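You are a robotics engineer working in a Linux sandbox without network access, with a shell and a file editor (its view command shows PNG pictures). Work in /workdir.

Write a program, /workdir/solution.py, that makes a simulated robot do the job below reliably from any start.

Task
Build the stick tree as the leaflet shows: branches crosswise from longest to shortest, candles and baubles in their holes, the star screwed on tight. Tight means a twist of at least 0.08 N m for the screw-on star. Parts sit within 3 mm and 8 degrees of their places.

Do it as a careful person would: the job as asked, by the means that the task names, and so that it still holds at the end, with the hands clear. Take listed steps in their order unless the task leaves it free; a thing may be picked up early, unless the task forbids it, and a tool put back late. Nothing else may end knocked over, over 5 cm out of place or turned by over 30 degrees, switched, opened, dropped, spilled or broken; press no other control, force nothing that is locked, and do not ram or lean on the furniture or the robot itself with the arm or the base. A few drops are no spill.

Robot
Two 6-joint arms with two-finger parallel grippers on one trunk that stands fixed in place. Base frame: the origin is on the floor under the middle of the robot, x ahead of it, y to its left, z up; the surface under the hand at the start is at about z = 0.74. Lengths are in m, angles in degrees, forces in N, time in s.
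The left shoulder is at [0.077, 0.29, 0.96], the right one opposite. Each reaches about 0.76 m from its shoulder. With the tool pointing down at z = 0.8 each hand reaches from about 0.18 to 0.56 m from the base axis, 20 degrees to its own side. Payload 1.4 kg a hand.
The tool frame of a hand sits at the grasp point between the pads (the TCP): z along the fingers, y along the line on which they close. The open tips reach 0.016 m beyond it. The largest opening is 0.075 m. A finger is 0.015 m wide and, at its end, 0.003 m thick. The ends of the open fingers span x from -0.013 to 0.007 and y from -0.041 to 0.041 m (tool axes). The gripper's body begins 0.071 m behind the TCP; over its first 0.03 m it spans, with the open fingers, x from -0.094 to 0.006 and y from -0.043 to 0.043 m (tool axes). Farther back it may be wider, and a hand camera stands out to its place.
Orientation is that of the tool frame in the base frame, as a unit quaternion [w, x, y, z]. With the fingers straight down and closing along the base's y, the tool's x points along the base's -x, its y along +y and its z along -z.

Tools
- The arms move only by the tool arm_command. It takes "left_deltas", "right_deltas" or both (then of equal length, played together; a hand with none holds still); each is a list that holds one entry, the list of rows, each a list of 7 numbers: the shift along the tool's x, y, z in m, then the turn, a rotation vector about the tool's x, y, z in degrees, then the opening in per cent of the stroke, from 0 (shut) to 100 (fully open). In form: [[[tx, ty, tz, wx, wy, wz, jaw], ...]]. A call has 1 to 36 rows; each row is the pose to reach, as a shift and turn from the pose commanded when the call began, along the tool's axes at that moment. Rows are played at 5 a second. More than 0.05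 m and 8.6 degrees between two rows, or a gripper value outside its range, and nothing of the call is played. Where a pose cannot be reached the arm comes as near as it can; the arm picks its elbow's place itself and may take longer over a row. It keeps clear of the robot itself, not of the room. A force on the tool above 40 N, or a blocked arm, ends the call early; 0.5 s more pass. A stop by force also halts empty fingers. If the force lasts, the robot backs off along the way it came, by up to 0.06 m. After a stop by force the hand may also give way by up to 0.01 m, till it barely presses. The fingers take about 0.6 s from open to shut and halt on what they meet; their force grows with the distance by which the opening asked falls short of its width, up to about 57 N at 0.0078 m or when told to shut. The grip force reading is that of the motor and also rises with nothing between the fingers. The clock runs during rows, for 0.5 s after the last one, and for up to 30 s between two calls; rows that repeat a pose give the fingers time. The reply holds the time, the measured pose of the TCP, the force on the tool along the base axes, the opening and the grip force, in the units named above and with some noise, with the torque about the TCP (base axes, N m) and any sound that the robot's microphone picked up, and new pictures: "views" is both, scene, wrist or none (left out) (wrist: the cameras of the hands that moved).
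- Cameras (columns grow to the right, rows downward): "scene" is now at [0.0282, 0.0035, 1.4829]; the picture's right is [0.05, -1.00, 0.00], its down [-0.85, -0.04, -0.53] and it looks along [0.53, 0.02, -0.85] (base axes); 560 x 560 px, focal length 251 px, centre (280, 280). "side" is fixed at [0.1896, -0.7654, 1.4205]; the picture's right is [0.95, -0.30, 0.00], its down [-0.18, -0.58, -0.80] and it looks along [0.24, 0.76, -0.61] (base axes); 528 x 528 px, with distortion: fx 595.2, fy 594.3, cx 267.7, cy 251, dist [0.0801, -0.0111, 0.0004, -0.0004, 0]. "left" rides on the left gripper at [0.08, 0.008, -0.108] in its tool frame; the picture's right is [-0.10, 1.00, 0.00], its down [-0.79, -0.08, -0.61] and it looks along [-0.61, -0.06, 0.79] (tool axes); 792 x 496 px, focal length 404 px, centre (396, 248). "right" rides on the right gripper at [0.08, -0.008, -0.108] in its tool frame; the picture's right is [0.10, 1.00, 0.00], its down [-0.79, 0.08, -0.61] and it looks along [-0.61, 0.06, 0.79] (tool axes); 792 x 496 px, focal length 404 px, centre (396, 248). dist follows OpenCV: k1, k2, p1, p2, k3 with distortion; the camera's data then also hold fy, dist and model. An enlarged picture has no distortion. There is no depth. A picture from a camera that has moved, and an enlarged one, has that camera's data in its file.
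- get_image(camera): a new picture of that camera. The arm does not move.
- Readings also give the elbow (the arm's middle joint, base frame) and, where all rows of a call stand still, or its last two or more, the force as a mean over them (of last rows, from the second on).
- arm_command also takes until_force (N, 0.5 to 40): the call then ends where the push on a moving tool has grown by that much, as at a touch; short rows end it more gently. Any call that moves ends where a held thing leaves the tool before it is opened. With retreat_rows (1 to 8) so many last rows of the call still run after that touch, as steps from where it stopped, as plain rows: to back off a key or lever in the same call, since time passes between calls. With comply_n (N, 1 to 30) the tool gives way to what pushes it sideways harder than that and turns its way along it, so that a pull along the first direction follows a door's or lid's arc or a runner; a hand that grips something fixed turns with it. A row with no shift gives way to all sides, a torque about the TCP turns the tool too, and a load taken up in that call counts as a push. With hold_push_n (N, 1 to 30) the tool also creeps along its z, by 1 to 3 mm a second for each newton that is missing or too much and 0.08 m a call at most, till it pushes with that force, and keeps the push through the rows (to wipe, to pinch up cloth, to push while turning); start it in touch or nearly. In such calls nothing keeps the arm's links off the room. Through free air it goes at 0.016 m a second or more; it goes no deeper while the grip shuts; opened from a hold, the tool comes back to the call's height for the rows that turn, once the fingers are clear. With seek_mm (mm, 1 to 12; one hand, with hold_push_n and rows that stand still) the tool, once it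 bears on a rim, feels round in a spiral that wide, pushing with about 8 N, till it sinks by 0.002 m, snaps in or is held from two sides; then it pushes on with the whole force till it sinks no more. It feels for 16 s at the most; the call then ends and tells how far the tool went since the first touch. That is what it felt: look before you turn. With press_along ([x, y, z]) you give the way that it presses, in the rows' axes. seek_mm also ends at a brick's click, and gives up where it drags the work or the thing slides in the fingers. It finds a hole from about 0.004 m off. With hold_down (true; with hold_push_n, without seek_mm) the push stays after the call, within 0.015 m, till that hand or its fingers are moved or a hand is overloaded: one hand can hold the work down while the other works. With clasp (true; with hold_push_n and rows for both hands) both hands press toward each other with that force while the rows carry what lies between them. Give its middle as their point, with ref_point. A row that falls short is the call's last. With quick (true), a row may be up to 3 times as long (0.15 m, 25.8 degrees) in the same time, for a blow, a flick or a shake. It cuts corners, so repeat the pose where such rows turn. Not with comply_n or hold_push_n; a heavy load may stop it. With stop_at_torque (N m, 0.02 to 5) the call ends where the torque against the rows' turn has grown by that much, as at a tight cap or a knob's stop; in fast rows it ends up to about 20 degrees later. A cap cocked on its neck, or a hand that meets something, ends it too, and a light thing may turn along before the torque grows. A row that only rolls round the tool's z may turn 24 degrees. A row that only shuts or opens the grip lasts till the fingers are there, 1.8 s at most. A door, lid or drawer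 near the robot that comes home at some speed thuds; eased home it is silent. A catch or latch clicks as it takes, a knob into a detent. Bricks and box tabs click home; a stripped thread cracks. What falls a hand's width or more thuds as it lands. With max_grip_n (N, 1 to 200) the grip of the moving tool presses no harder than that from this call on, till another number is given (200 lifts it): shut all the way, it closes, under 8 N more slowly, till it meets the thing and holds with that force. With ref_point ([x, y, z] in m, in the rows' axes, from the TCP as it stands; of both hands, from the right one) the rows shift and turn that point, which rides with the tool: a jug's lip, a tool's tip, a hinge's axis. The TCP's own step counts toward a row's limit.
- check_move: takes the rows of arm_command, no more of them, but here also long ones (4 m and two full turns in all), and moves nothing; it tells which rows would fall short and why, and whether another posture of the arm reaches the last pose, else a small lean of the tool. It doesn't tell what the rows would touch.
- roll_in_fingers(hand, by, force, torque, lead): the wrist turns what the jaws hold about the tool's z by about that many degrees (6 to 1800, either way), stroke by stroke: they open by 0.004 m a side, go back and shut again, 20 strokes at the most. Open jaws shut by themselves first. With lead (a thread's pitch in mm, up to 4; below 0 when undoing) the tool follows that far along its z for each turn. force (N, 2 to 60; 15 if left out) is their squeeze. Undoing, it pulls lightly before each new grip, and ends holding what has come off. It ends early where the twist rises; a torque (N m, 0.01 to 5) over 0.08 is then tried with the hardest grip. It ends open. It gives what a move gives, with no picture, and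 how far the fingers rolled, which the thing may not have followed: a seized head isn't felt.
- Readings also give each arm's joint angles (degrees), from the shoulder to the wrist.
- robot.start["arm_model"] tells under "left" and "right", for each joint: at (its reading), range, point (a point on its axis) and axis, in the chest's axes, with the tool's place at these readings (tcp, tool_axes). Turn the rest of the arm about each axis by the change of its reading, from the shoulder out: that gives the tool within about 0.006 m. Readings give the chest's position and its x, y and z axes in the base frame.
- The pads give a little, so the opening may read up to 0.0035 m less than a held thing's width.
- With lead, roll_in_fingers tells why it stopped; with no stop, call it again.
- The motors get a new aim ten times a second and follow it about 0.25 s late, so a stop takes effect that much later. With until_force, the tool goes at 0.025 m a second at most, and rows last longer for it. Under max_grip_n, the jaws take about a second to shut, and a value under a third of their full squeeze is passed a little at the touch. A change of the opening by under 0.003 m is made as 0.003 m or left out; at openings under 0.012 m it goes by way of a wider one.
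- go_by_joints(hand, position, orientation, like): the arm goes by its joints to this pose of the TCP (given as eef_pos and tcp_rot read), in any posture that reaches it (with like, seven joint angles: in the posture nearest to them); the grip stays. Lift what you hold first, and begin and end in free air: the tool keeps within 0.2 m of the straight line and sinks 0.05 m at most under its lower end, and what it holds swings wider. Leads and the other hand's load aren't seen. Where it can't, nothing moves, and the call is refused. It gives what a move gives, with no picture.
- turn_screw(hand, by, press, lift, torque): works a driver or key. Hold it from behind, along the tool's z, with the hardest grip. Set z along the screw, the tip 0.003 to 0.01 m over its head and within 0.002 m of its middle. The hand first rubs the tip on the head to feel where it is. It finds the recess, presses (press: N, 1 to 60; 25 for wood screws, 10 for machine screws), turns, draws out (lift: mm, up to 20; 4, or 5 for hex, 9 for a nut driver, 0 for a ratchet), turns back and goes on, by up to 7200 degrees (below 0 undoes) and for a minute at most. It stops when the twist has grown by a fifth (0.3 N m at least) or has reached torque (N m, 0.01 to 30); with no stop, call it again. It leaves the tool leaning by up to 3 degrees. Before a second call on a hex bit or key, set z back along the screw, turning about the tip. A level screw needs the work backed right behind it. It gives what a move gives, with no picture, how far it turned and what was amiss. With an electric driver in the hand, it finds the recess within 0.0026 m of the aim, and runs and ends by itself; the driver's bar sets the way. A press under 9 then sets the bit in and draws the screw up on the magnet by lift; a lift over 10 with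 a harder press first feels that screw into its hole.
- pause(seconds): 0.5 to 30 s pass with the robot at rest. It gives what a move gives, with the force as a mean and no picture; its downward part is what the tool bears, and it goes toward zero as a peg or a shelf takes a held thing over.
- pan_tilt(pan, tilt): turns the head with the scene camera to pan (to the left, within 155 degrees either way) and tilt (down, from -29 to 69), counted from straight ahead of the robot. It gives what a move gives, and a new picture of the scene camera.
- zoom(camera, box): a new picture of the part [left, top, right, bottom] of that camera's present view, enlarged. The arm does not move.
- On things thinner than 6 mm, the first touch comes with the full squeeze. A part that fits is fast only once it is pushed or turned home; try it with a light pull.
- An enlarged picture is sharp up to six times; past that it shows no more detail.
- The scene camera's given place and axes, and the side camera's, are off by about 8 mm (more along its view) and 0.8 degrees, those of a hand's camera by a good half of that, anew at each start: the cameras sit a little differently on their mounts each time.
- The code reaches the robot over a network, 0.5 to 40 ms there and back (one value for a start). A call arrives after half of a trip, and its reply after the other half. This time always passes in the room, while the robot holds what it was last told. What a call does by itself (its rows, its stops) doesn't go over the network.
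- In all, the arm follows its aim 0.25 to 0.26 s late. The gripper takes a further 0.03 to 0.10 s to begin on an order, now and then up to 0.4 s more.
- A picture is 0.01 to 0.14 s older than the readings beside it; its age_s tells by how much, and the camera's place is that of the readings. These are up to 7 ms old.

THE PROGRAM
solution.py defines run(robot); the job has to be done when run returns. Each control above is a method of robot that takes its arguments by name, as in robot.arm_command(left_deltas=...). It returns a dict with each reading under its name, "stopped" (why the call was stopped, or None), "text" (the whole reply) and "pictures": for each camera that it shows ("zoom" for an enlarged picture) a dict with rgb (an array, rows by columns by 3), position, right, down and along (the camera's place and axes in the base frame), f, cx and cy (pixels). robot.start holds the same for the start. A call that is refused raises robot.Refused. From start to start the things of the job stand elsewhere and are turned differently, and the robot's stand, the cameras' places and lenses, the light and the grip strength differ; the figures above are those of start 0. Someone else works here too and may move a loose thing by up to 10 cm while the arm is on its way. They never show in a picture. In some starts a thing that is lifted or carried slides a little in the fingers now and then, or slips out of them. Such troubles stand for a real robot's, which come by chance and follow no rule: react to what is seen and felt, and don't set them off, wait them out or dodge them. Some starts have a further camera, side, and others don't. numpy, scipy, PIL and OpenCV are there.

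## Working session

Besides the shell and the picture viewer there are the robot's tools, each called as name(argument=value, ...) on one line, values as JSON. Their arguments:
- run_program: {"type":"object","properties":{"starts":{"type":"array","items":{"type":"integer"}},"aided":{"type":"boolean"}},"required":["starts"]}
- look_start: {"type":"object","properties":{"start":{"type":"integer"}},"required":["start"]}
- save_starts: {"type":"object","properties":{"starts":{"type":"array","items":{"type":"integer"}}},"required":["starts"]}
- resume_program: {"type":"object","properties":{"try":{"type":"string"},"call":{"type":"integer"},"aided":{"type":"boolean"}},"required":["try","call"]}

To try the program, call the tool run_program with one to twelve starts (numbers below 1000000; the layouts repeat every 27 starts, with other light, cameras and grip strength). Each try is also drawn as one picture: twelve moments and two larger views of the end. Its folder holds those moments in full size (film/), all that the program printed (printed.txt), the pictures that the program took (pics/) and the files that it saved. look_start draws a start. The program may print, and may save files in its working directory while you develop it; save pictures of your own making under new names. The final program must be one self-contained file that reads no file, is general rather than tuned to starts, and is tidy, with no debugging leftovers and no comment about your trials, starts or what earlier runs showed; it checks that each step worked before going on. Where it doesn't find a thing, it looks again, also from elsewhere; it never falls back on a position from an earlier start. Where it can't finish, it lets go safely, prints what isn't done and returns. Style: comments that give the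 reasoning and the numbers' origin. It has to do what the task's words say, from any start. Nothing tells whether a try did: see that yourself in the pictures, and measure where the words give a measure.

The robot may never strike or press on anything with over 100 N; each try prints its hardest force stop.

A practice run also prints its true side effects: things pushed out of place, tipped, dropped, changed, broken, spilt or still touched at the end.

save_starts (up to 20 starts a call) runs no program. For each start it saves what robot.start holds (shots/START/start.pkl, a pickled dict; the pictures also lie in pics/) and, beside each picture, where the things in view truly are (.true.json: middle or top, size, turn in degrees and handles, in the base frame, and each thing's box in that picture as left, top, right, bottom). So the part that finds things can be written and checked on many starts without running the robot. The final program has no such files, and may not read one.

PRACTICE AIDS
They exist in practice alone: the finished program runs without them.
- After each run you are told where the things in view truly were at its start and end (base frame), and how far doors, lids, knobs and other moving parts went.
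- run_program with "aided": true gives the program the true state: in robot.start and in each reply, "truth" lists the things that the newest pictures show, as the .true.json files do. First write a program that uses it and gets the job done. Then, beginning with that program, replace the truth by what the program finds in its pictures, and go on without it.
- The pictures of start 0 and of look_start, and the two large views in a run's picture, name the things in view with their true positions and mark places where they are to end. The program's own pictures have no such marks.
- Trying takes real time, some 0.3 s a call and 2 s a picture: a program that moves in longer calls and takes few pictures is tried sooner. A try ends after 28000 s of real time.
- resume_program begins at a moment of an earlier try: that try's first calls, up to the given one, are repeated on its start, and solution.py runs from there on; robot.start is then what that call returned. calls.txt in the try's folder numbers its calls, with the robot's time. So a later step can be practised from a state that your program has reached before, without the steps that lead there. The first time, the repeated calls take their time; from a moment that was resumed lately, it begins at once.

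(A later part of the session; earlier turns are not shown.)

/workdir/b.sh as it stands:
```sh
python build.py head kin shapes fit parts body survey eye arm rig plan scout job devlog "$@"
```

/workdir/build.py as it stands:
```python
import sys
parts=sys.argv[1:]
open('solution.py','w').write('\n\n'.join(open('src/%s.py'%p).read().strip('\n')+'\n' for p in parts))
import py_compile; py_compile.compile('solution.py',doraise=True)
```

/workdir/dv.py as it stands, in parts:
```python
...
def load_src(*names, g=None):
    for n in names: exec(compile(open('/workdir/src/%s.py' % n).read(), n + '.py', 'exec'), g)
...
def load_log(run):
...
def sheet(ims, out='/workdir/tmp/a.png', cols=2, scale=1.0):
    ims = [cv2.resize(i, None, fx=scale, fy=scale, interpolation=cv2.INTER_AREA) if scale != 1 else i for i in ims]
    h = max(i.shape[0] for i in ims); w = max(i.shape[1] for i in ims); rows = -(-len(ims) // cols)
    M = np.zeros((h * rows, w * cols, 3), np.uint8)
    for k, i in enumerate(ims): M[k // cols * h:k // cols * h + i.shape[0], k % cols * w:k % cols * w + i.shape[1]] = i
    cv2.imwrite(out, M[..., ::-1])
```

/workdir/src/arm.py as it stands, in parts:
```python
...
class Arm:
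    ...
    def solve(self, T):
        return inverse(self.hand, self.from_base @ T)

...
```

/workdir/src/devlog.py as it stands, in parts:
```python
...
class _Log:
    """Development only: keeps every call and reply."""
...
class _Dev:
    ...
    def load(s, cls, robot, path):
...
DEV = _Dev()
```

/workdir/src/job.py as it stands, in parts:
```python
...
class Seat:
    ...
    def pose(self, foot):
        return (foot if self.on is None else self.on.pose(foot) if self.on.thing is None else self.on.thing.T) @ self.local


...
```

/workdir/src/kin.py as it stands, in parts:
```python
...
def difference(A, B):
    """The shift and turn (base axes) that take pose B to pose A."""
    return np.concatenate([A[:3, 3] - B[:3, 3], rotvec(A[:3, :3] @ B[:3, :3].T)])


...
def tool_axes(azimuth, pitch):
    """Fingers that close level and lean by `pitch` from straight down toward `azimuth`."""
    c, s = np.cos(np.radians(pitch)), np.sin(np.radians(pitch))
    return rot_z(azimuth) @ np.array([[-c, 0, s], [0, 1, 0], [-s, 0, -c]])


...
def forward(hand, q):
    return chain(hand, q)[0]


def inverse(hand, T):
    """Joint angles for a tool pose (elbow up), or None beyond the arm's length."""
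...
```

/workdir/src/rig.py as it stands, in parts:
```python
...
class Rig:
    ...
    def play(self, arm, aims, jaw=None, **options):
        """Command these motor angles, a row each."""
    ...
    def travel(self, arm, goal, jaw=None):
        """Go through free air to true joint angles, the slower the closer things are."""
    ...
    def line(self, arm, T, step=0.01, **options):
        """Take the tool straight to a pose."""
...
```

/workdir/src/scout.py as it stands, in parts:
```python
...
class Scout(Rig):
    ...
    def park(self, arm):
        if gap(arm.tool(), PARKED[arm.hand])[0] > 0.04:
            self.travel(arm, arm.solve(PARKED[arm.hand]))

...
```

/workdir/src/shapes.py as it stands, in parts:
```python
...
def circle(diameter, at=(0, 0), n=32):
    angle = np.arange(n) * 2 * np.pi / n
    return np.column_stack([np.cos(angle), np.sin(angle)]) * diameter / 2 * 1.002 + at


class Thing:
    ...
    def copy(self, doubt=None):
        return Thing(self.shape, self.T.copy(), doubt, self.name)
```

```bash
cd /workdir && cat src/shapes.py && cat lk.py mv.py dv.py sim.py && cat t21.py && cat runs/010_start0/dev.txt | head -120
```

```text
# ---------------------------------------------------------------- shapes, as the cameras see them


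class Shape:
    """Edges to look for in a picture, convex lumps that hide what lies behind them, and solids to keep off."""

    def __init__(self):
        self.rows, self.balls, self.lumps, self.corners, self.solids = [], [], [], [], []
        self.beads = np.zeros((0, 4))
        self._table = None

    @cached_property
    def bounds(self):
        """The middle and radius of a ball round all the lumps."""
        points = np.vstack(self.corners or [np.zeros(3)])
        centre = (points.min(0) + points.max(0)) / 2
        return centre, np.linalg.norm(points - centre, axis=1).max() + 0.002

    @cached_property
    def volume(self):
        return sum(8 * np.prod(half + radius) for _, half, radius in self.solids)

    def box(self, size, z0, z1, at=(0, 0), frame=None, radius=0.0):
        """A solid box whose edges are rounded by `radius`. Small ones are also filled with beads (x, y, z,
        radius), which stand for the thing while a hand moves it."""
        T = (np.eye(4) if frame is None else frame) @ pose(None, (*at, (z0 + z1) / 2))
        half = np.array([*size, z1 - z0]) / 2
        self.solids.append((T, np.maximum(half - radius, 0), radius))
        if half.max() < 0.15:
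            r = radius or min(half.min(), 0.005)
            lines = [np.linspace(r - h, h - r, 1 + int(np.ceil((h - r) / max(r, 0.006) - 1e-6))) for h in half]
            beads = apply(T, list(itertools.product(*lines)))
            self.beads = np.vstack([self.beads, np.column_stack([beads, np.full(len(beads), r)])])
        return self

    def post(self, width, z0, z1, at=(0, 0)):
        return self.box((width, width), z0, z1, at, radius=min(width, z1 - z0) / 2)

    def edge(self, a, b, n1, n2, paint, kind="sharp", radius=0.0, weight=1.0):
        """An outward edge between faces n1 and n2. A smooth one shows only as an outline; a rim has a
        dark hole on the side of n2; a seam is where the face n1 runs into another thing."""
        self.rows.append((*a, *b, *n1, *n2, PAINTS.index(paint), KINDS.index(kind), radius, weight))

    def lump(self, points):
        self.corners.append(np.asarray(points, float))
        self.lumps.append(np.unique(ConvexHull(self.corners[-1]).equations.round(7), axis=0))
        return self

    def prism(self, outline, z0, z1, paint, taper=1.0, smooth=False, radius=0.0, low="sharp", high="sharp",
              low_weight=1.0, end_weight=1.0, convex=True, frame=None):
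        """An outline (anticlockwise) drawn up from z0 to z1 and scaled by `taper` on the way."""
        F = np.eye(4) if frame is None else frame
        outline = np.asarray(outline, float)
        lo = apply(F, np.column_stack([outline, np.full(len(outline), z0)]))
        hi = apply(F, np.column_stack([outline * taper, np.full(len(outline), z1)]))
        normals = cross(np.roll(lo, -1, 0) - lo, hi - lo)
        normals /= np.linalg.norm(normals, axis=1, keepdims=True)
        up = F[:3, 2]
        for i, n in enumerate(normals):
            j = (i + 1) % len(normals)
            if cross(n, normals[j]) @ up > 0:
                self.edge(lo[j], hi[j], n, normals[j], paint, "smooth" if smooth else "sharp", radius)
            weight = end_weight if abs(n[0]) > 0.99 else 1.0
            if high:
                self.edge(hi[i], hi[j], n, up, paint, high, radius, weight)
            if low:
                self.edge(lo[i], lo[j], n, -up, paint, low, radius * (low == "sharp"), weight * low_weight)
        if convex:
            step = max(1, len(lo) // 8)
            self.lump(np.vstack([lo[::step], hi[::step]]))
        return self

    def hole(self, outline, z, paint, up=1.0):
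        points = np.column_stack([outline, np.full(len(outline), z)])
        for a, b in zip(points, np.roll(points, -1, 0)):
            self.edge(a, b, UP * up, unit(cross(UP, b - a)), paint, "rim")
        return self

    def ball(self, centre, r, paint):
        self.balls.append((np.asarray(centre, float), r, PAINTS.index(paint)))
        corners = [p for p in itertools.product((-1, 0, 1), repeat=3) if any(p)]
        return self.lump([centre + r * unit(p) for p in corners])

    def outline_points(self, eye, spacing):
        """Points on the edges that face a camera at `eye`, `spacing` (an angle) apart: their places,
        directions, the way into the painted face, their paint, kind and weight."""
        out = []
        if self.rows:
            if self._table is None:
                self._table = np.array(self.rows)
            t = self._table
            a, b, n1, n2, kind = t[:, 0:3], t[:, 3:6], t[:, 6:9], t[:, 9:12], t[:, 13]
            sight = eye - (a + b) / 2
            far = np.linalg.norm(sight, axis=1)
            sight = sight / far[:, None]
            f1, f2 = (n1 * sight).sum(1), (n2 * sight).sum(1)
            border = (f1 > 0) != (f2 > 0)
            shown = np.select([kind == SMOOTH, kind == RIM, kind == SEAM],
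                              [border, f1 > 0.05, f1 > 0.05], border | (np.minimum(f1, f2) > 0.04))
            along = b - a
            length = np.linalg.norm(along, axis=1)
            along = along / length[:, None]
            across = cross(along, sight)
            seen = np.linalg.norm(across, axis=1)
            across = across / np.maximum(seen, 1e-9)[:, None]
            first = (f1 > 0) | (kind == RIM)
            front, back = np.where(first[:, None], n1, n2), np.where(first[:, None], n2, n1)
            into = -(back - front * (front * back).sum(1, keepdims=True))
            across *= np.where((across * into).sum(1) < 0, -1.0, 1.0)[:, None]
            # A rounded edge lies inside the sharp corner that its faces would make.
            middle = (n1 + n2) / np.maximum(1 + (n1 * n2).sum(1), 0.2)[:, None]
            bulge = np.where(border[:, None], -across, middle / np.linalg.norm(middle, axis=1, keepdims=True))
            inset = t[:, 14:15] * (bulge - middle)
            count = np.where(shown, length * seen / far / spacing, 0)
            total = np.concatenate([[0], np.cumsum(np.minimum(count, 40))])
            at = np.arange(0.5, total[-1])
            e = np.searchsorted(total, at) - 1
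            s = 0.04 + 0.92 * (at - total[e]) / (total[e + 1] - total[e])
            kinds = np.where((kind == SHARP) & ~border, CREASE, kind)
            weight = t[:, 15] * np.where((kinds == CREASE) & (t[:, 14] > 0.001), 0.3, 1.0)
            out.append(np.column_stack([(a + inset)[e] + (s * length[e])[:, None] * along[e], along[e], across[e],
                                        t[e, 12], kinds[e], weight[e]]))
        for centre, r, paint in self.balls:
            far = np.linalg.norm(eye - centre)
            w = (eye - centre) / far
            u = unit(cross(w, np.eye(3)[np.argmin(abs(w))]))
            n = int(np.clip(2 * np.pi * r / far / spacing, 12, 60))
            angle = np.arange(n)[:, None] * 2 * np.pi / n
            spoke = np.cos(angle) * u + np.sin(angle) * cross(w, u)
            points = centre + w * r * r / far + spoke * r * math.sqrt(max(0.0, 1 - (r / far) ** 2))
            out.append(np.column_stack([points, cross(w, spoke), -spoke, np.tile([paint, SMOOTH, 1.0], (n, 1))]))
        return np.vstack(out) if out else np.zeros((0, 12))

    def hides(self, eye, points, margin):
        """Which sight lines from `eye` to the points pass through a lump grown by `margin`."""
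        hidden = np.zeros(len(points), bool)
        for planes in self.lumps:
            at_eye = planes[:, :3] @ eye + planes[:, 3] - margin
            rate = (points - eye) @ planes[:, :3].T
            cut = -at_eye / np.where(abs(rate) < 1e-12, 1e-12, rate)
            enter = np.where(rate < 0, cut, 0).max(1)
            leave = np.where(rate >= 0, cut, 1).min(1)
            hidden |= np.maximum(enter, 0) < np.minimum(leave, 1)
        return hidden


KINDS = ("sharp", "smooth", "rim", "seam", "crease")
SHARP, SMOOTH, RIM, SEAM, CREASE = range(5)
PAINTS = ("green", "red", "brown", "wood", "white", "yellow", "brass", "flame", "black", "any")


def oblong(x, y=None, at=(0, 0)):
    y = x if y is None else y
    return np.array([(x, -y), (x, y), (-x, y), (-x, -y)]) / 2 + at


def circle(diameter, at=(0, 0), n=32):
    angle = np.arange(n) * 2 * np.pi / n
    return np.column_stack([np.cos(angle), np.sin(angle)]) * diameter / 2 * 1.002 + at


class Thing:
    """A shape at a pose. `doubt` is how far a fit may expect it to be off: metres along and degrees
    about the base axes, or their covariance; None holds it fast. It moves along with its `carrier`."""

    def __init__(self, shape, T, doubt=None, name="", carrier=None):
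        self.shape, self.T, self.doubt, self.name, self.carrier = shape, T, doubt, name, carrier

    @property
    def p(self):
        return self.T[:3, 3]

    def copy(self, doubt=None):
        return Thing(self.shape, self.T.copy(), doubt, self.name)
"""lk.py RUN scale cols n[:cam[:x0,y0,x1,y1]] ...  overlay of the look that ended at call n (cam = index of view); prefix r = raw"""
from dv import *
load_src('head','kin','shapes','fit','parts','body','survey',g=globals())
L=load_log(sys.argv[1]); scale=float(sys.argv[2]); cols=int(sys.argv[3]); ims=[]
def look_pictures(L,n):
    i=[k for k,e in enumerate(L) if e[1]=='note' and e[2]['tag']=='look' and e[0]==n][0]; rec=L[i][2]; out=[]
    for name,pts,T in rec['views']:
        if name in HANDS: p=[e for e in L[:i] if name in (e[3].get('pictures') or {})][-1][3]['pictures'][name]; p=dict(p,rgb=p['rgb'])
        else:
            Z=[]
            for e in L[:i][::-1]:
                if e[1]=='zoom': Z.insert(0,dict(e[3]['pictures']['zoom'],rgb=e[3]['pictures']['zoom']['rgb']))
                elif Z: break
            p=stitched(Z)
        out.append((name,p,pts,T))
    return out,rec
for a in sys.argv[4:]:
    raw=a[0]=='r'; a=a.lstrip('r').split(':'); V,rec=look_pictures(L,int(a[0]))
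    for k,(name,p,pts,T) in enumerate(V):
        if len(a)>1 and a[1] and int(a[1])!=k: continue
        box=list(map(int,a[2].split(','))) if len(a)>2 else [0,0,p['rgb'].shape[1],p['rgb'].shape[0]]
        im=cv2.resize(p['rgb'][box[1]:box[3],box[0]:box[2]],None,fx=scale,fy=scale,interpolation=cv2.INTER_CUBIC if scale>1 else cv2.INTER_AREA).copy()
        for u,v,g in [] if raw else pts: cv2.circle(im,(int(((u-box[0]+.5)*scale-.5)*16),int(((v-box[1]+.5)*scale-.5)*16)),16,(0,255,255) if g else (255,0,255),-1,cv2.LINE_AA,4)
        cv2.putText(im,'%s %s'%(a[0],name),(4,16),0,0.55,(255,255,0),2); ims.append(im)
sheet(ims,cols=cols)
"""moves(run): list of dict(hand, aims (n x 6), before, after, n, reply) rebuilt from a log"""
from dv import *
load_src('head','kin','shapes','fit','parts','body','survey','arm',g=globals())
def moves(run,cmd=None):
    L=load_log(run); st=L[0][3]; cmd=cmd or {}; read={h:inverse(h,read_pose(st,h)) for h in HANDS if h+'_eef_pos' in st}; out=[]
    for n,name,kw,r in L[1:]:
        if name=='go_by_joints':
            w,x,y,z=kw['orientation']; cmd[kw['hand']]=pose(Rotation.from_quat([x,y,z,w]).as_matrix(),kw['position'])
        if name=='arm_command':
            for h in HANDS:
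                if h+'_deltas' in kw and h in cmd:
                    rows=np.array(kw[h+'_deltas'][0]); P=[cmd[h]@pose(rot(np.radians(x[3:6])),x[:3]) for x in rows]
                    A=[inverse(h,p) for p in [cmd[h]]+P]; aft=inverse(h,read_pose(r,h))
                    if all(a is not None for a in A) and aft is not None and read.get(h) is not None: out.append(dict(hand=h,aim0=A[0],aims=np.array(A[1:]),before=read[h],after=aft,n=n,r=r,jaw=rows[:,6],run=run))
                    cmd[h]=read_pose(r,h) if r['stopped'] else P[-1]
        for h in HANDS:
            if h+'_eef_pos' in r: read[h]=inverse(h,read_pose(r,h))
    return out
if __name__=='__main__':
    for m in moves(sys.argv[1]):
        if str(m['n']) in sys.argv[2:]:
            print(m['n'],m['hand'],'before',np.degrees(m['before']).round(2),'aim0-before',np.degrees(m['aim0']-m['before']).round(2)); print(np.degrees(m['aims']-m['before']).round(2)); print('after',np.degrees(m['after']-m['before']).round(2),m['r'][m['hand']+'_ft_force'],m['r']['time_s'],m['r'][m['hand']+'_eef_pos'])
"""dev helpers"""
import pickle, glob, json, os, sys
def load_src(*names, g=None):
    for n in names: exec(compile(open('/workdir/src/%s.py' % n).read(), n + '.py', 'exec'), g)
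import numpy as np, cv2
np.set_printoptions(precision=4, suppress=True, linewidth=170)
class Pic(dict):
    def __missing__(s, k):
        if k == 'rgb':
            return cv2.imdecode(np.frombuffer(s['jpg'], np.uint8), 1)
        raise KeyError(k)
def load_log(run):
    d = run if os.path.isdir(run) else sorted(glob.glob('/workdir/runs/%s*' % run))[0]
    out = []
    with open(d + '/log.pkl', 'rb') as f:
        while True:
            try: e = pickle.load(f)
            except Exception: break
            if e[3].get('pictures'): e[3]['pictures'] = {c: Pic(p) for c, p in e[3]['pictures'].items()}
            out.append(e)
    return out
def calls(run): return {e[0]: e for e in load_log(run) if e[1] != 'note'}
def draw(view, traces=(), scale=1, label=None):
    im = cv2.resize(view.rgb, None, fx=scale, fy=scale, interpolation=cv2.INTER_CUBIC).copy()
    for t in traces:
        if t.view is not view or not t.n: continue
        miss = t.misfit()[0]; uv = view.project(t.local @ t.thing.T[:3, :3].T + t.thing.T[:3, 3])[0]
        for p, m, w in zip(uv, miss, t.trust):
            c = (0, 255, 255) if (w > 0.2 and abs(m) < 1.5) else (255, 0, 255)
            cv2.circle(im, tuple(int(v) for v in np.rint(((p + 0.5) * scale - 0.5) * 16)), 18, c, -1, cv2.LINE_AA, 4)
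    if label: cv2.putText(im, str(label), (4, 16), 0, 0.55, (255, 255, 0), 2)
    return im
def sheet(ims, out='/workdir/tmp/a.png', cols=2, scale=1.0):
    ims = [cv2.resize(i, None, fx=scale, fy=scale, interpolation=cv2.INTER_AREA) if scale != 1 else i for i in ims]
    h = max(i.shape[0] for i in ims); w = max(i.shape[1] for i in ims); rows = -(-len(ims) // cols)
    M = np.zeros((h * rows, w * cols, 3), np.uint8)
    for k, i in enumerate(ims): M[k // cols * h:k // cols * h + i.shape[0], k % cols * w:k % cols * w + i.shape[1]] = i
    cv2.imwrite(out, M[..., ::-1])
"""offline layouts for the planner"""
from dv import *
load_src('head','kin','shapes','fit','parts','body','survey','eye','arm','plan',g=globals())
import time
def layout(s,rng):
    T={}
    for c in ('scene','left','right','side'):
        try: d=json.load(open(f'shots/{s}/pics/000_{c}.true.json'))
        except: continue
        for t in d['things']: T[(t['name'],tuple(t['centre']))]=t
    T=list(T.values()); rod=[t for t in T if 'rod' in t['name']][0]
    F=pose(None,np.array([*rod['centre'][:2],0.749])-[0.125,0.075,0]); b=Bench(F)
    b.loose.append(part('rod',b.fixed[1].T.copy()))
    for i in (0,1,6,7): b.loose.append(part('candle',b.rack_holes()[i]))
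    for t in T:
        c=np.array(t['centre'])
        if 'branch' in t['name']:
            k=int(np.argmin(abs(np.array(BRANCH_LENGTHS)-t['size'][0]))); b.loose.append(part('branch %d'%(k+1),pose(rot_z(t['yaw']),c)))
        if 'bauble' in t['name']:
            b.loose.append(part('bauble',pose(rot_z(t['yaw'])@rot([0,np.radians(t['tilt']),0]),c)@pose(None,(0,0,-0.0155))))
    while True:
        R=rot_z(rng.uniform(0,360))@LYING@rot_z(90); p=F[:3,3]+(rng.uniform(-.17,.18),rng.uniform(-.4,.4),0); p[2]=b.floor(p)+0.007
        st=part('star',pose(R,p-0.034*R[:,2]))
        if Solids([t for t in b.things() if t.name!='board']).gap(moved_beads(st.T,st.shape.beads))>0.012: break
    b.loose.append(st)
    start=pickle.load(open(f'shots/{s}/start.pkl','rb'))
    arms={h:Arm(h,start) for h in HANDS}
    for h,a in arms.items(): a.read=inverse(h,pose(tool_axes(0,0),[0.26,0.42*SIDE[h],1.0]))
    return b,arms
def azp(T):
    z=T[:3,2]; y=T[:3,1]; return 'az%4.0f p%3.0f'%(wrap(heading(y)-90),np.degrees(np.arccos(-z[2])))
from mv import *
M=sum([moves(r) for r in sys.argv[1:]],[]); ims=[]
for j in range(6):
    rows=[]
    for m in M:
        A=m['aims'][:,j]
        if len(A)<5 or m['r']['stopped']: continue
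        v=(A[-3]-A[-5])/2; 
        if abs(A[-2]-A[-3])>1e-6 or abs(A[-3]-m['before'][j])<np.radians(2.5) or (A[-3]-A[-4])*(A[-4]-A[-5])<=0: continue
        rows.append((np.degrees(v),np.degrees(A[-2]-m['after'][j]),weight_on_joints(m['hand'],m['after'])[j],m['jaw'][0]<1))
    R=np.array(rows); im=np.full((300,330,3),255,np.uint8)
    for g in np.arange(-2,2.1,0.5): cv2.line(im,(0,int(150-g*70)),(330,int(150-g*70)),(220,220,220) if g else (0,0,0))
    for g in (-4,-2,-1,0,1,2,4): x=int(165+np.sign(g)*np.sqrt(abs(g))*65); cv2.line(im,(x,0),(x,300),(220,220,220))
    for v,l,t,h in R: cv2.circle(im,(int(165+np.sign(v)*np.sqrt(abs(v))*65),int(150-l*70)),3,(255,0,0) if h else (0,0,255),-1)
    cv2.putText(im,'J%d'%(j+1),(5,20),0,0.6,(0,0,0)); ims.append(im)
    F=R[R[:,3]==0]; d=np.sign(F[:,0]); A=np.c_[d,np.ones(len(F)),F[:,2],d*abs(F[:,2]),d*np.minimum(abs(F[:,0]),4)]; k=np.linalg.lstsq(A,F[:,1],rcond=None)[0]; print(j+1,len(F),'dir,const,tau,dir*tau,speed',k.round(3),'res %.2f'%(A@k-F[:,1]).std(),'tau range',F[:,2].min().round(1),F[:,2].max().round(1))
sheet(ims,cols=3)
[3] fingers left [0.96, 0.97] [ 1.7599  3.7037  0.1845 -0.4865  1.7129 -6.1963]
[6] fingers right [0.97, 0.96] [-0.7892  2.3773 -2.1353 -2.3304 -2.4828  0.4998]
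[10] head [1.0, 0.94, 0.85, 0.9, 0.78] [ 0.4555 -0.0092  0.749 ] 0.15957629680633545
[10] survey [('branch 5', [0.315, 0.349, 0.756]), ('branch 3', [0.402, -0.306, 0.758]), ('branch 4', [0.511, 0.342, 0.758]), ('branch 7', [0.307, -0.321, 0.759]), ('branch 1', [0.456, 0.254, 0.757]), ('branch 8', [0.288, -0.021, 0.759]), ('branch 2', [0.517, -0.271, 0.758]), ('branch 6', [0.417, -0.1, 0.757]), ('star', [0.601, 0.022, 0.755]), ('bauble', [0.479, -0.376, 0.749]), ('bauble', [0.601, -0.052, 0.749]), ('bauble', [0.407, 0.218, 0.749]), ('bauble', [0.615, -0.227, 0.74]), ('candle', [0.579, -0.174, 0.751]), ('candle', [0.579, -0.229, 0.751]), ('candle', [0.578, 0.211, 0.751]), ('candle', [0.578, 0.156, 0.751]), ('rod', [0.58, 0.067, 0.749])] missing []
[11] travel left 11 rows, miss [1.2 1.9 1.7] [ 0.17 -0.04  0.35  0.38  0.37 -0.17] None
[12] calib left True unsure 17.4 moved (0.011580176198183615, 2.348331203018899)
[13] travel left 8 rows, miss [-0.1  1.3 -1.9] [-0.11  0.06 -0.14 -0.27  0.77  0.28] None
[14] calib left True unsure 0.9 moved (0.0017711185974742995, 0.3959785714019409)
[15] travel left 14 rows, miss [-1.6 -0.7  2.5] [ 0.02 -0.45  0.09  0.54 -0.7  -0.26] None
[16] calib left True unsure 0.9 moved (0.0016280510358045379, 0.1849097130212477)
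[17] travel left 6 rows, miss [ 0.4 -4.4  3.7] [-0.31 -0.2   0.49 -0.08 -0.34 -0.55] None
[18] calib left True unsure 0.6 moved (0.0010464869820928804, 0.21868283667256835)
[19] travel left 7 rows, miss [ 1.3 -0.3  5.8] [-0.11 -0.76 -0.02 -0.33  0.64  0.64] None
[20] calib left True unsure 0.7 moved (0.00042133684496638404, 0.04949772872312725)
[21] travel left 7 rows, miss [ 1.2 -4.2  0.9] [-0.32  0.6   0.95  0.19 -0.55 -0.45] None
[22] calib left True unsure 0.6 moved (0.00045912397664247905, 0.12665951772410303)
[23] travel left 9 rows, miss [ 3.4 -1.5  6.6] [ 0.35 -0.18  1.17  0.34 -0.5  -0.46] None
[24] calib left True unsure 0.5 moved (0.00040890009319983903, 0.0725128765851532)
[25] travel left 9 rows, miss [-1. -1. -0.] [-0.29  0.08  0.44  0.85  0.38  0.63] None
[26] calib left True unsure 0.6 moved (0.0002345563077711235, 0.051921541194855446)
[27] travel left 11 rows, miss [ 5.  -0.5  2.2] [-0.55  0.28  0.87 -0.14 -0.07  0.72] None
[28] travel right 10 rows, miss [-0.1 -2.7  2.1] [-0.23 -0.28  0.22  0.57 -0.28  0.19] None
[29] calib right True unsure 17.3 moved (0.009501410455419947, 2.797857478925765)
[30] travel right 8 rows, miss [ 0.4 -0.2  2.1] [ 0.28 -0.36  0.22  0.22 -0.84 -0.55] None
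[31] calib right True unsure 0.9 moved (0.002111810190896314, 1.0250717165401655)
[32] travel right 14 rows, miss [-1.8 -3.9 -7.4] [-0.38  0.56 -0.28  0.37  0.81  0.54] None
[33] calib right True unsure 0.8 moved (0.0010800726263445115, 0.15033943720810464)
[34] travel right 6 rows, miss [-0.5  3.3  4.2] [ 0.23 -0.57  0.01 -0.22  0.44  0.65] None
[35] calib right True unsure 0.6 moved (0.0011239890525625764, 0.17148641044442034)
[36] travel right 8 rows, miss [0.4 2.3 4.6] [ 0.36 -0.47  0.19 -0.05 -0.49 -0.46] None
[37] calib right True unsure 0.6 moved (0.0006188686623218695, 0.048079310940935704)
[38] travel right 6 rows, miss [-1.5  2.9 -4.2] [ 0.27  0.47 -0.2  -0.31  0.58  0.63] None
[39] calib right True unsure 0.6 moved (0.0003797049363991659, 0.09372017440252309)
[40] travel right 8 rows, miss [0.5 2.2 4.6] [-0.09 -0.28  0.53  0.12  0.65  0.46] None
[41] calib right True unsure 0.5 moved (0.00019888553704065946, 0.10526202702313396)
[42] travel right 10 rows, miss [-1.2  2.  -2.1] [ 0.45  0.4   0.2   0.23 -0.42 -0.55] None
[43] calib right True unsure 0.6 moved (0.0003681671165569492, 0.063400607825822)
[44] travel right 11 rows, miss [1.6 3.8 0.5] [ 0.72 -0.03  0.11  0.1   0.28 -0.67] None
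[44] saved awake 44
[44] fetch rod left cost 4.0 play 0.008 0.008
[45] travel left 25 rows, miss [ 1.4  2.  -0.9] [ 0.39 -0.03  0.36  0.94 -0.55 -0.54] None
[46] pick rod score 0.75 seen 102 moved 0.0052 2.4
[48] pick rod score 0.98 seen 71 moved 0.0047 1.8
[51] at grip [-0.  -0.   0.9] opening 0.0283 asked 0.028
[53] gripped 0.0109 0.012
[55] lifted 0.93 36 grip off [-1.4 -0.5  1.1 14.   9.6  0.9]
[56] travel left 14 rows, miss [ 2.1  1.2 -4.9] [ 0.43  0.68 -0.2  -0.8  -0.7  -0.53] rod
[57] travel right 13 rows, miss [ 2.4 -4.3 -0.5] [-0.41 -0.23  0.27  1.   -1.    0.35] None
[59] line up rod score 1.00 [-2.63 -2.4  -4.75] [-0.6  0.  -0.2]
[63] line up rod score 1.00 [ 0.3   0.46 -0.07] [ 0.1 -0.5  0.5]
[64] lowered to 0.016 [ 1.1  0.  -0.1 -1.8  7.3 -2.8]
[65] lowered to -0.002 [ 0.3 -0.6  1.9 -0.6 -0.3  0.1]
[69] left rod 1.00 [ 0.1  0.  -0.2  0.5  1.2 -5.3] rod [ 0.1  0.  -0.2  0.5  1.2 -5.3]
[69] saved rod 69
[69] fetch branch 1 left cost 4.5 play 0.004 0.008
[70] travel right 13 rows, miss [1.3 1.6 2.2] [ 0.29 -0.34  0.27  0.09  0.35  0.2 ] None
[71] travel left 27 rows, miss [-0.4  0.8  1.4] [-0.15 -0.51 -0.31 -0.26  0.62  0.45] None
[72] pick branch 1 score 0.98 seen 97 moved 0.0012 0.4
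[74] pick branch 1 score 0.99 seen 113 moved 0.0008 0.2
[78] at grip [-0.6 -0.5 -0.6] opening 0.036 asked 0.036000000000000004
[80] gripped 0.0273 0.028
[82] lifted 0.86 102 grip off [-0.4 -0.4  1.4  3.1  3.5  3.8]
[83] travel left 17 rows, miss [-0.4  1.6  2.4] [ 0.29 -0.52 -0.36 -0.05 -0.38 -0.33] branch 1
[85] line up branch 1 score 0.91 [ 0.94 -1.71 -7.74] [0.1 0.  0. ]
[89] line up branch 1 score 0.92 [-0.33 -0.24 -0.62] [ 0.2 -0.  -0.3]
[90] lowered to 0.148 [-1.8 -0.  -8.8  6.2 20.9  2.3]
[91] lowered to 0.098 [-0.6 -0.   1.  -2.2  2.6  2.3]
[92] lowered to 0.048 [-0.9 -0.3  1.7 -2.8 -0.  -1.6]
[93] lowered to -0.002 [ 0.6 -0.3  2.2 -3.8 -3.8 -0.6]
[97] left branch 1 0.97 [-0.2 -0.2 -0.3  2.6  0.  29.2] rod [  0.1  -0.1   0.4  -0.9  -0.3 -41.6]
[97] saved branch1 97
[97] fetch branch 2 right cost 4.6 play 0.004 0.008
[98] travel left 14 rows, miss [-0.8 -2.6 -0.8] [-0.34 -0.28 -0.46  0.03 -0.24 -0.15] None
[99] travel right 12 rows, miss [ 1.3 -3.1  2.8] [-0.13 -0.43  0.06 -0.21 -0.58 -0.64] None
[100] pick branch 2 score 1.00 seen 103 moved 0.0010 0.5
[102] pick branch 2 score 0.99 seen 93 moved 0.0004 0.5
[107] at grip [-0.4  0.4  0.7] opening 0.036 asked 0.036000000000000004
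[109] gripped 0.0269 0.028
[111] lifted 0.98 98 grip off [-0.7  0.4  0.7 -5.3  5.8 -3.4]
[113] travel right 37 rows, miss [-0.3  0.1 -3.7] [-0.15  0.56  0.23  0.29  0.62  0.45] branch 2
[115] line up branch 2 score 0.98 [ 0.59 -0.33 -1.3 ] [ 0.6 -1.  -0.4]
[116] lowered to 0.128 [  2.6   0.3   9.5  15.1 -20.6   0.5]
[117] lowered to 0.085 [ 0.1 -1.5 -0.4 -8.1  2.2 -1.2]
[118] lowered to 0.041 [ 1.1 -0.5  0.1 -8.1  3.9 -0.7]
[119] lowered to -0.002 [ 1.2 -0.7  1.7 -3.1  0.2 -1.7]
[123] left branch 2 1.00 [ -0.3   0.1  -0.6 -11.   -8.2   0.2] rod [  0.3   0.3   0.4  13.5   7.2 -42.4]
[123] saved branch2 123
[123] fetch branch 3 left cost 4.0 play 0.008 0.008
[124] travel right 18 rows, miss [0.4 1.9 0.8] [ 0.44 -0.    0.17  0.23 -0.1  -0.63] None
[126] travel left 39 rows, miss [ 0.7 -1.1  9. ] [ 0.22 -1.03 -0.37 -0.19 -0.85 -0.29] None
[127] pick branch 3 score 1.00 seen 83 moved 0.0018 0.3
[129] pick branch 3 score 0.97 seen 82 moved 0.0014 0.5
[136] at grip [ 2.7  1.2 -0. ] opening 0.0444 asked 0.044
[138] gripped 0.0273 0.028
[140] lifted 0.92 64 grip off [ -0.    2.4  -1.4 -31.2  -4.7 -18.4]
[141] travel left 20 rows, miss [1.3 1.5 1.2] [ 0.   -0.29 -0.05 -0.19  0.67 -0.14] branch 3
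[143] line up branch 3 score 0.99 [-3.92 -2.67 -6.06] [-0.6 -0.3 -0.3]
[148] line up branch 3 score 0.99 [1.27 0.98 1.22] [ 0.5 -0.5  0.6]
[153] line up branch 3 score 0.98 [-2.77  0.77 -3.56] [0.5 0.8 0.1]
[158] line up branch 3 score 0.99 [ 0.91  0.59 -0.13] [ 0.6 -0.1  0.3]
[159] lowered to 0.108 [-0.   0.5 -4.3 -0.6  9.4  1.9]
[160] lowered to 0.053 [ 1.3 -0.3  1.6 -1.8  2.6 -3.7]
[161] lowered to -0.002 [ 1.9 -0.9  1.9 -2.   2.1 -3.7]
[165] left branch 3 0.98 [  0.8   0.1  -0.1 -16.5  -7.8  13.6] rod [ -1.7   0.3   0.3  15.8   6.7 -71.2]
[165] saved branch3 165
[165] fetch branch 4 left cost 3.9 play 0.008 0.008
[166] travel left 18 rows, miss [ 0.7 -2.2  0.8] [-0.    0.07  0.5   0.22 -0.65 -0.62] None
[167] pick branch 4 score 1.00 seen 81 moved 0.0020 0.5
[169] pick branch 4 score 1.00 seen 69 moved 0.0014 0.3
[170] at grip [0.1 0.6 0.3] opening 0.0444 asked 0.044
[172] gripped 0.0269 0.028
[174] lifted 1.00 69 grip off [ 0.  -0.4 -1.6  5.3  4.4 -0.3]
[175] travel left 22 rows, miss [ 2.1  1.3 -3.1] [ 0.37  0.35 -0.12 -0.13 -0.09  0.36] branch 4
[177] line up branch 4 score 1.00 [-1.56  0.65 -1.81] [-0.  -0.3  0.2]
[182] line up branch 4 score 1.00 [-0.22 -0.81 -0.19] [-0.2 -0.9  0.1]
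[183] lowered to 0.088 [ 1.4  1.5 -6.4 10.   8.9  2.7]
[184] lowered to 0.043 [ 1.1  0.  -0.9  5.2  6.1  1.5]
[185] lowered to -0.002 [ 1.8 -0.3  2.2 -3.5 -4.5  0.9]
[189] left branch 4 0.96 [ 2.1 -0.4 -0.1 -6.4 -3.1 -6.4] rod [ -2.    0.5  -0.2   8.6   2.7 -49.4]
[189] saved branch4 189
```

```bash
cd /workdir && cat > src/x5.py <<'EOF'
def run(robot):
    robot = DEV.log = _Log(robot)
    job = DEV.load(Job, robot, '/workdir/runs/010_start0/state_branch4_189.pkl')
    job.park(job.arms['right']); arm = job.arms['left']
    job.travel(arm, arm.solve(pose(tool_axes(-50, 45), (0.42, 0.25, 0.92))))
    rec = []; rng = np.random.default_rng(0); home = arm.read.copy()
    D = np.radians([0.4, 1.1, 1.0, 0.9, 0.7, 0.9]); C = np.radians([0, 0, 0.2, 0, 0, 0])
    def sign():
        s = rng.choice([-1, 1], 6); far = abs(arm.read - home) > 0.03
        return np.where(far, np.sign(home - arm.read), s)
    def do(kind, aims):
        b = arm.read.copy(); a0 = arm.aim.copy(); r = job.play(arm, aims); rec.append((kind, b, a0, np.array(aims), arm.read.copy(), r['left_ft_force'], r['left_wrist_torque']))
    for k in range(50):
        A = sign() * D * rng.uniform(0.8, 3.0, 6); b = arm.read + C
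        do('rest', [b]); do('pulse', [b + A, b])
    for k in range(40):
        A = sign() * D * rng.uniform(0.7, 2.4, 6); b = arm.read + C
        do('rest', [b]); do('step', [b + A, b + A])
    for s in ([1, 1, 1, 1, 1, 1], [-1, -1, -1, -1, -1, -1], [1, -1, 1, -1, 1, -1]):
        s = np.array(s)
        for k in range(10):
            e = np.radians(rng.uniform(-0.5, 0.5, 6)) * (k > 3); t = home + C + e
            do('again', [t - s * (D + 0.03), t - s * (D + 0.03), t, t + s * D, t + s * D, t + s * D])
    _pk.dump(rec, open('rec.pkl', 'wb'))
EOF
sh b.sh x5; ls runs; cat runs/010_start0/calls.txt | sed -n 188,196p; tail -5 runs/010_start0/dev.txt
```

```text
003_start0
004_start0
005_start0
006_start0
006_start1
006_start2
006_start4
007_start11
007_start19
007_start23
007_start9
008_start0
009_start0
010_start0
010_start18
188 294.9 s get_image
189 295.0 s zoom
190 299.6 s arm_command
191 299.6 s get_image
192 301.6 s arm_command
193 301.6 s get_image
194 302.9 s arm_command
[189] saved branch4 189
[189] fetch branch 5 left cost 4.2 play 0.004 0.008
[190] travel left 16 rows, miss [ 2.2 -1.6  1.4] [-0.24 -0.27  0.13 -0.08 -0.15  0.26] None
[191] pick branch 5 score 1.00 seen 106 moved 0.0027 0.8
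[193] pick branch 5 score 0.99 seen 110 moved 0.0026 0.9
```

resume_program(try="010_start0", call=189)

```text
start 0: the program ran to its end; ended at 505 s after 211 calls; force stops 0; side effects: none; picture: runs/011_start0/film.png
truly, at the start (base frame, m): square trunk rod middle [0.574, 0.075, 0.855], turned -90.0 degrees; tree branch middle [0.449, 0.262, 0.759], turned -90.0 degrees; tree branch middle [0.509, -0.262, 0.759], turned -90.0 degrees; tree branch middle [0.394, -0.296, 0.759], turned 101.0 degrees; tree branch middle [0.505, 0.351, 0.759], turned -88.0 degrees; tree branch middle [0.308, 0.357, 0.759], turned -131.0 degrees; tree branch middle [0.41, -0.091, 0.759], turned 5.0 degrees; tree branch middle [0.3, -0.312, 0.759], turned -50.0 degrees; tree branch middle [0.282, -0.012, 0.759], turned -54.0 degrees; wooden candle middle [0.572, 0.165, 0.783], turned -90.0 degrees; wooden candle middle [0.572, -0.165, 0.783], turned -90.0 degrees; wooden candle middle [0.572, 0.22, 0.783], turned -90.0 degrees; wooden candle middle [0.572, -0.22, 0.783], turned -90.0 degrees; wooden bauble middle [0.593, -0.043, 0.764], turned -40.0 degrees; wooden bauble middle [0.603, -0.222, 0.755], turned 79.0 degrees; wooden bauble middle [0.4, 0.227, 0.764], turned 155.0 degrees
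truly, at the end (base frame, m): square trunk rod middle [0.449, -0.001, 0.875], turned -91.0 degrees; tree branch middle [0.449, 0.0, 0.819], turned -90.0 degrees; tree branch middle [0.449, -0.001, 0.839], turned 178.0 degrees; tree branch middle [0.449, 0.0, 0.859], turned 87.0 degrees; tree branch middle [0.449, -0.001, 0.879], turned 177.0 degrees; tree branch middle [0.308, 0.357, 0.759], turned -131.0 degrees; tree branch middle [0.41, -0.091, 0.759], turned 5.0 degrees; tree branch middle [0.3, -0.312, 0.759], turned -50.0 degrees; tree branch middle [0.282, -0.012, 0.759], turned -54.0 degrees; wooden candle middle [0.572, 0.165, 0.783], turned -90.0 degrees; wooden candle middle [0.572, -0.165, 0.783], turned -90.0 degrees; wooden candle middle [0.572, 0.22, 0.783], turned -90.0 degrees; wooden candle middle [0.572, -0.22, 0.783], turned -90.0 degrees; wooden bauble middle [0.593, -0.043, 0.764], turned -40.0 degrees; wooden bauble middle [0.603, -0.222, 0.755], turned 79.0 degrees; wooden bauble middle [0.4, 0.227, 0.764], turned 155.0 degrees
```

```bash
cd /workdir && cat > t22.py <<'EOF'
from dv import *
rec=pickle.load(open(sys.argv[1],'rb')); ims=[]
C=np.radians([0,0,.2,0,0,0])
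for kind in ('pulse','step'):
  for j in range(6):
    im=np.full((260,260,3),255,np.uint8)
    for g in np.arange(-3,3.1,0.5):
        cv2.line(im,(0,int(130-g*60)),(260,int(130-g*60)),(225,225,225) if g else (0,0,0)); cv2.line(im,(int(130+g*40),0),(int(130+g*40),260),(225,225,225) if g else (0,0,0))
    for k,b,a0,A,aft,F,T in rec:
        if k==kind: cv2.circle(im,(int(130+np.degrees(A[0,j]-b[j])*40),int(130-np.degrees(aft[j]-b[j])*60)),2,(255,0,0),-1)
    cv2.putText(im,'%s J%d'%(kind,j+1),(5,20),0,0.5,(0,0,0)); ims.append(im)
sheet(ims,cols=6)
R=[r for r in rec if r[0]=='again']
for i,(k,b,a0,A,aft,F,T) in enumerate(R):
    print(np.degrees(A[-1]-aft).round(2), np.round(F,0), '' if i%10<9 else '\n')
print('rest moves',np.degrees([r[4]-r[1] for r in rec if r[0]=='rest']).std(0))
EOF
python t22.py runs/011_start0/rec.pkl
```

```text
[0.36 0.68 0.99 0.6  0.68 0.51] [-3. -1. -1.] 
[0.14 0.82 0.95 0.56 0.79 0.98] [-4. -2. -1.] 
[0.33 0.7  0.71 0.47 0.6  0.68] [-3. -1. -2.] 
[0.57 1.14 1.74 1.28 0.31 0.29] [-2. -1. -1.] 
[0.73 0.75 1.14 1.14 0.28 0.08] [-3. -1. -2.] 
[0.24 0.72 1.21 0.95 0.66 0.86] [-3. -1. -0.] 
[0.18 0.89 1.08 0.52 0.57 0.78] [-3. -1. -1.] 
[0.35 0.76 1.22 1.11 0.73 0.57] [-4. -1. -1.] 
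[0.57 0.57 1.04 1.15 0.45 0.39] [-4. -1. -2.] 
[0.23 0.65 1.17 1.1  0.89 0.56] [-4. -2. -2.] 

[-0.45 -1.15 -1.25 -1.42 -0.68 -0.43] [4. 1. 1.] 
[-0.3  -1.15 -0.67 -0.87 -0.71 -0.66] [4. 1. 1.] 
[-0.26 -1.46 -1.05 -0.69 -0.82 -0.88] [3. 1. 0.] 
[-0.25 -1.3  -0.85 -0.54 -0.87 -0.79] [3. 0. 1.] 
[-0.44 -1.52 -1.33 -1.24 -0.74 -0.49] [ 4.  1. -1.] 
[-0.1  -1.35 -1.11 -0.87 -1.26 -0.72] [3. 1. 1.] 
[-0.23 -1.06 -0.67 -0.57 -0.73 -0.77] [4. 2. 1.] 
[-0.39 -1.07 -1.04 -1.02 -0.83 -0.68] [3. 1. 0.] 
[-0.55 -1.28 -1.06 -1.11 -0.54 -0.29] [3. 2. 1.] 
[-0.05 -1.2  -0.69 -0.3  -0.98 -1.  ] [4. 1. 1.] 

[ 0.46 -0.77  1.   -0.7   0.42 -0.9 ] [ 0.  0. -1.] 
[ 0.09 -0.43  1.47 -0.93  0.91 -0.57] [-1. -1. -3.] 
[ 0.55 -0.76  0.91 -0.96  0.44 -0.84] [ 0. -1. -2.] 
[ 0.33 -0.82  0.83 -0.98  0.57 -0.48] [-1. -1. -2.] 
[ 0.31 -0.77  1.11 -0.67  0.81 -0.63] [ 0.  0. -1.] 
[ 0.45 -1.4   0.73 -0.11  0.65 -1.04] [ 2. -1. -1.] 
[ 0.5  -1.07  0.96 -0.43  0.91 -0.79] [-0. -0. -2.] 
[-0.   -0.99  0.64 -1.42  0.74 -0.28] [ 0.  0. -2.] 
[ 0.62 -1.2   0.58 -0.68  0.36 -0.98] [-0. -1. -2.] 
[ 0.36 -0.68  1.14 -0.97  0.59 -0.62] [-0. -1. -2.] 

rest moves [0.0902 0.0631 0.0827 0.1092 0.0911 0.0959]
```

View /workdir/tmp/a.png

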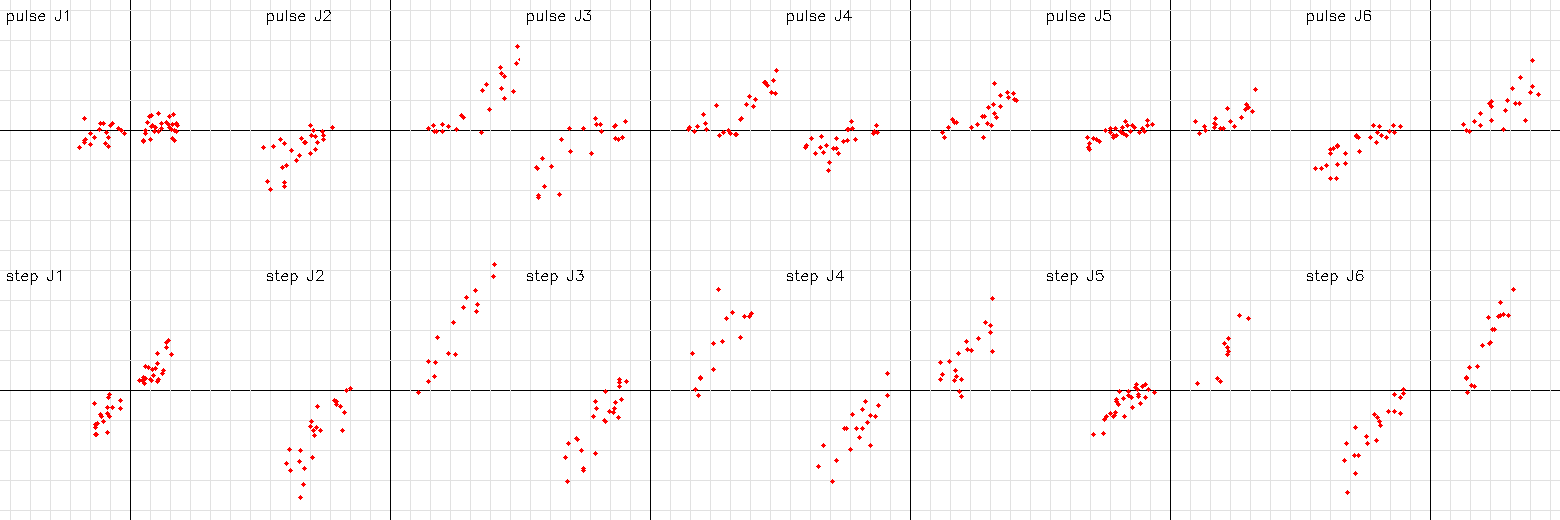

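```bash
cd /workdir && cat > t23.py <<'EOF'
from dv import *
load_src('head','kin',g=globals())
rec=pickle.load(open(sys.argv[1],'rb'))
R=[r for r in rec if r[0]=='again']
for g in range(3):
    G=R[g*10:g*10+10]; lag=np.mean([r[3][-1]-r[4] for r in G],0); print('lag',np.degrees(lag).round(2))
    E=np.array([difference(forward('left',r[4]),forward('left',r[3][-1]-lag)) for r in G]); E[:,:3]*=1000; E[:,3:]=np.degrees(E[:,3:]); print(E.round(2)); print('std',E.std(0).round(2))
L=load_log('011_start0')
for e in L[-8:]:
    r=e[3]; print(r['left_joint angles'],np.degrees(inverse('left',pose(Rotation.from_quat(np.roll(r['left_tcp_rot'],-1)).as_matrix(),r['left_eef_pos']))).round(2),r['left_eef_pos'],r['left_tcp_rot'])
print(L[-1][3]['text'])
EOF
python t23.py runs/011_start0/rec.pkl
```

```text
lag [0.37 0.77 1.12 0.89 0.6  0.57]
[[-0.44 -0.23 -0.09 -0.13  0.26  0.  ]
 [ 0.06  1.07  1.01  0.03 -0.14 -0.16]
 [ 0.66  0.37  1.31  0.05  0.01 -0.03]
 [-1.74 -0.73 -1.09  0.12  0.03  0.15]
 [ 0.4  -1.52 -0.16  0.06  0.08  0.14]
 [-0.01  0.77 -0.57  0.08 -0.09 -0.1 ]
 [-0.79  1.21  0.32  0.1   0.09  0.05]
 [ 0.29 -0.22 -0.09 -0.1  -0.13 -0.06]
 [ 1.11 -0.81 -0.34  0.05 -0.05 -0.  ]
 [ 0.42  0.12 -0.28 -0.25 -0.06 -0.  ]]
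std [0.77 0.83 0.68 0.11 0.12 0.09]
lag [-0.3  -1.25 -0.97 -0.86 -0.81 -0.67]
[[-0.35  0.59  1.44 -0.01  0.03 -0.1 ]
 [-1.55 -0.41 -1.06 -0.1   0.19 -0.06]
 [ 0.75 -0.31 -0.46 -0.09  0.07  0.09]
 [ 0.45 -0.21 -0.46 -0.   -0.09  0.06]
 [ 0.52  0.79 -0.01 -0.    0.18 -0.03]
 [ 0.68 -0.01 -0.22  0.35  0.03  0.08]
 [-0.55 -0.76 -0.05 -0.11 -0.14 -0.05]
 [-0.09  0.57  1.13  0.02 -0.08  0.1 ]
 [-0.18  0.96  0.27 -0.05 -0.05 -0.16]
 [ 0.31 -1.25 -0.56 -0.   -0.14  0.06]]
std [0.67 0.68 0.73 0.12 0.11 0.09]
lag [ 0.37 -0.89  0.94 -0.78  0.64 -0.71]
[[-0.03 -0.04  0.21  0.11 -0.02  0.16]
 [-2.83  0.76 -0.39 -0.18  0.11  0.03]
 [-0.53 -0.74  0.41  0.1   0.1   0.  ]
 [ 0.07  0.56  0.61  0.18 -0.1  -0.08]
 [-0.4  -0.13  0.06 -0.09 -0.12 -0.1 ]
 [ 2.99 -0.39 -0.57 -0.14 -0.19  0.13]
 [ 0.81 -1.51 -0.3  -0.25 -0.13 -0.23]
 [-0.39  2.15  0.15  0.09  0.2   0.02]
 [ 1.8  -0.76  0.14  0.11  0.02  0.09]
 [-1.53  0.09 -0.32  0.07  0.13 -0.03]]
std [1.54 0.95 0.36 0.14 0.13 0.11]
[-5.2, -0.8, 0.0, 124.3, 23.2, 54.4, -44.6] [  5.17  -0.82 -34.27 -66.79 -35.63 -44.57] [0.4174, 0.2603, 0.932] [0.371, 0.39, 0.829, -0.151]
[-5.4, -0.7, 0.0, 124.1, 23.4, 54.2, -45.0] [  5.4   -0.76 -34.2  -66.77 -35.75 -44.93] [0.418, 0.2616, 0.9322] [0.372, 0.391, 0.828, -0.15]
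[-5.4, -0.6, 0.0, 124.6, 22.5, 54.4, -44.7] [  5.41  -0.65 -34.6  -67.53 -35.53 -44.76] [0.4186, 0.2622, 0.9302] [0.373, 0.39, 0.829, -0.148]
[-5.5, -0.2, 0.0, 123.9, 22.4, 53.7, -44.2] [  5.53  -0.15 -33.77 -67.57 -36.21 -44.22] [0.4222, 0.2612, 0.933] [0.377, 0.387, 0.828, -0.153]
[-4.8, -0.3, 0.0, 124.2, 23.1, 54.2, -44.8] [  4.9   -0.19 -34.14 -66.87 -35.96 -44.89] [0.4179, 0.2579, 0.9296] [0.369, 0.394, 0.827, -0.155]
[-5.8, -0.2, 0.0, 123.8, 23.5, 54.2, -44.7] [  5.79  -0.32 -33.8  -66.49 -35.77 -44.69] [0.4189, 0.2639, 0.9315] [0.37, 0.386, 0.831, -0.151]
[-5.4, -0.5, 0.0, 123.6, 23.2, 54.7, -44.8] [  5.3   -0.52 -33.54 -66.74 -35.19 -44.82] [0.4212, 0.2627, 0.934] [0.373, 0.391, 0.829, -0.145]
[-5.2, -0.6, 0.0, 124.8, 22.7, 54.4, -44.5] [  5.16  -0.62 -34.73 -67.2  -35.59 -44.49] [0.4164, 0.2602, 0.9288] [0.369, 0.389, 0.83, -0.152]
time_s: 505.4
left_eef_pos: [0.4164, 0.2602, 0.9288]
left_tcp_rot: [0.369, 0.389, 0.83, -0.152]
left_ft_force: [-0.1, -1.1, -1.7]
left_mean force: [-0.24, -0.6, -1.68]
left_wrist_torque: [-0.09, 0.03, -0.03]
left_gripper_width: 0.0441
left_finger_force: 0.1
left_joint angles: [-5.2, -0.6, 0.0, 124.8, 22.7, 54.4, -44.5]
left_elbow: [0.077, 0.302, 1.2239]
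right_eef_pos: [0.2532, -0.4037, 1.001]
right_tcp_rot: [-0.018, -0.009, 1.0, 0.016]
right_ft_force: [-1.0, 1.6, -1.4]
right_mean force: [-1.21, 0.93, -0.8]
right_wrist_torque: [-0.03, 0.01, -0.03]
right_gripper_width: 0.0441
right_finger_force: 0.0
right_joint angles: [-23.9, -0.5, 0.0, 100.8, 82.3, 89.2, -24.9]
right_elbow: [0.0759, -0.3071, 1.2238]
left joints allow a turn about the tool's z of: [70.0, -170.0]
chest position: [-0.0, -0.0001, 0.96]
chest axes: [[1.0, 0.0, 0.0], [0.0, 1.0, 0.0], [0.0, 0.0, 1.0]]
head pan, tilt: [0.1, 58.0]
```

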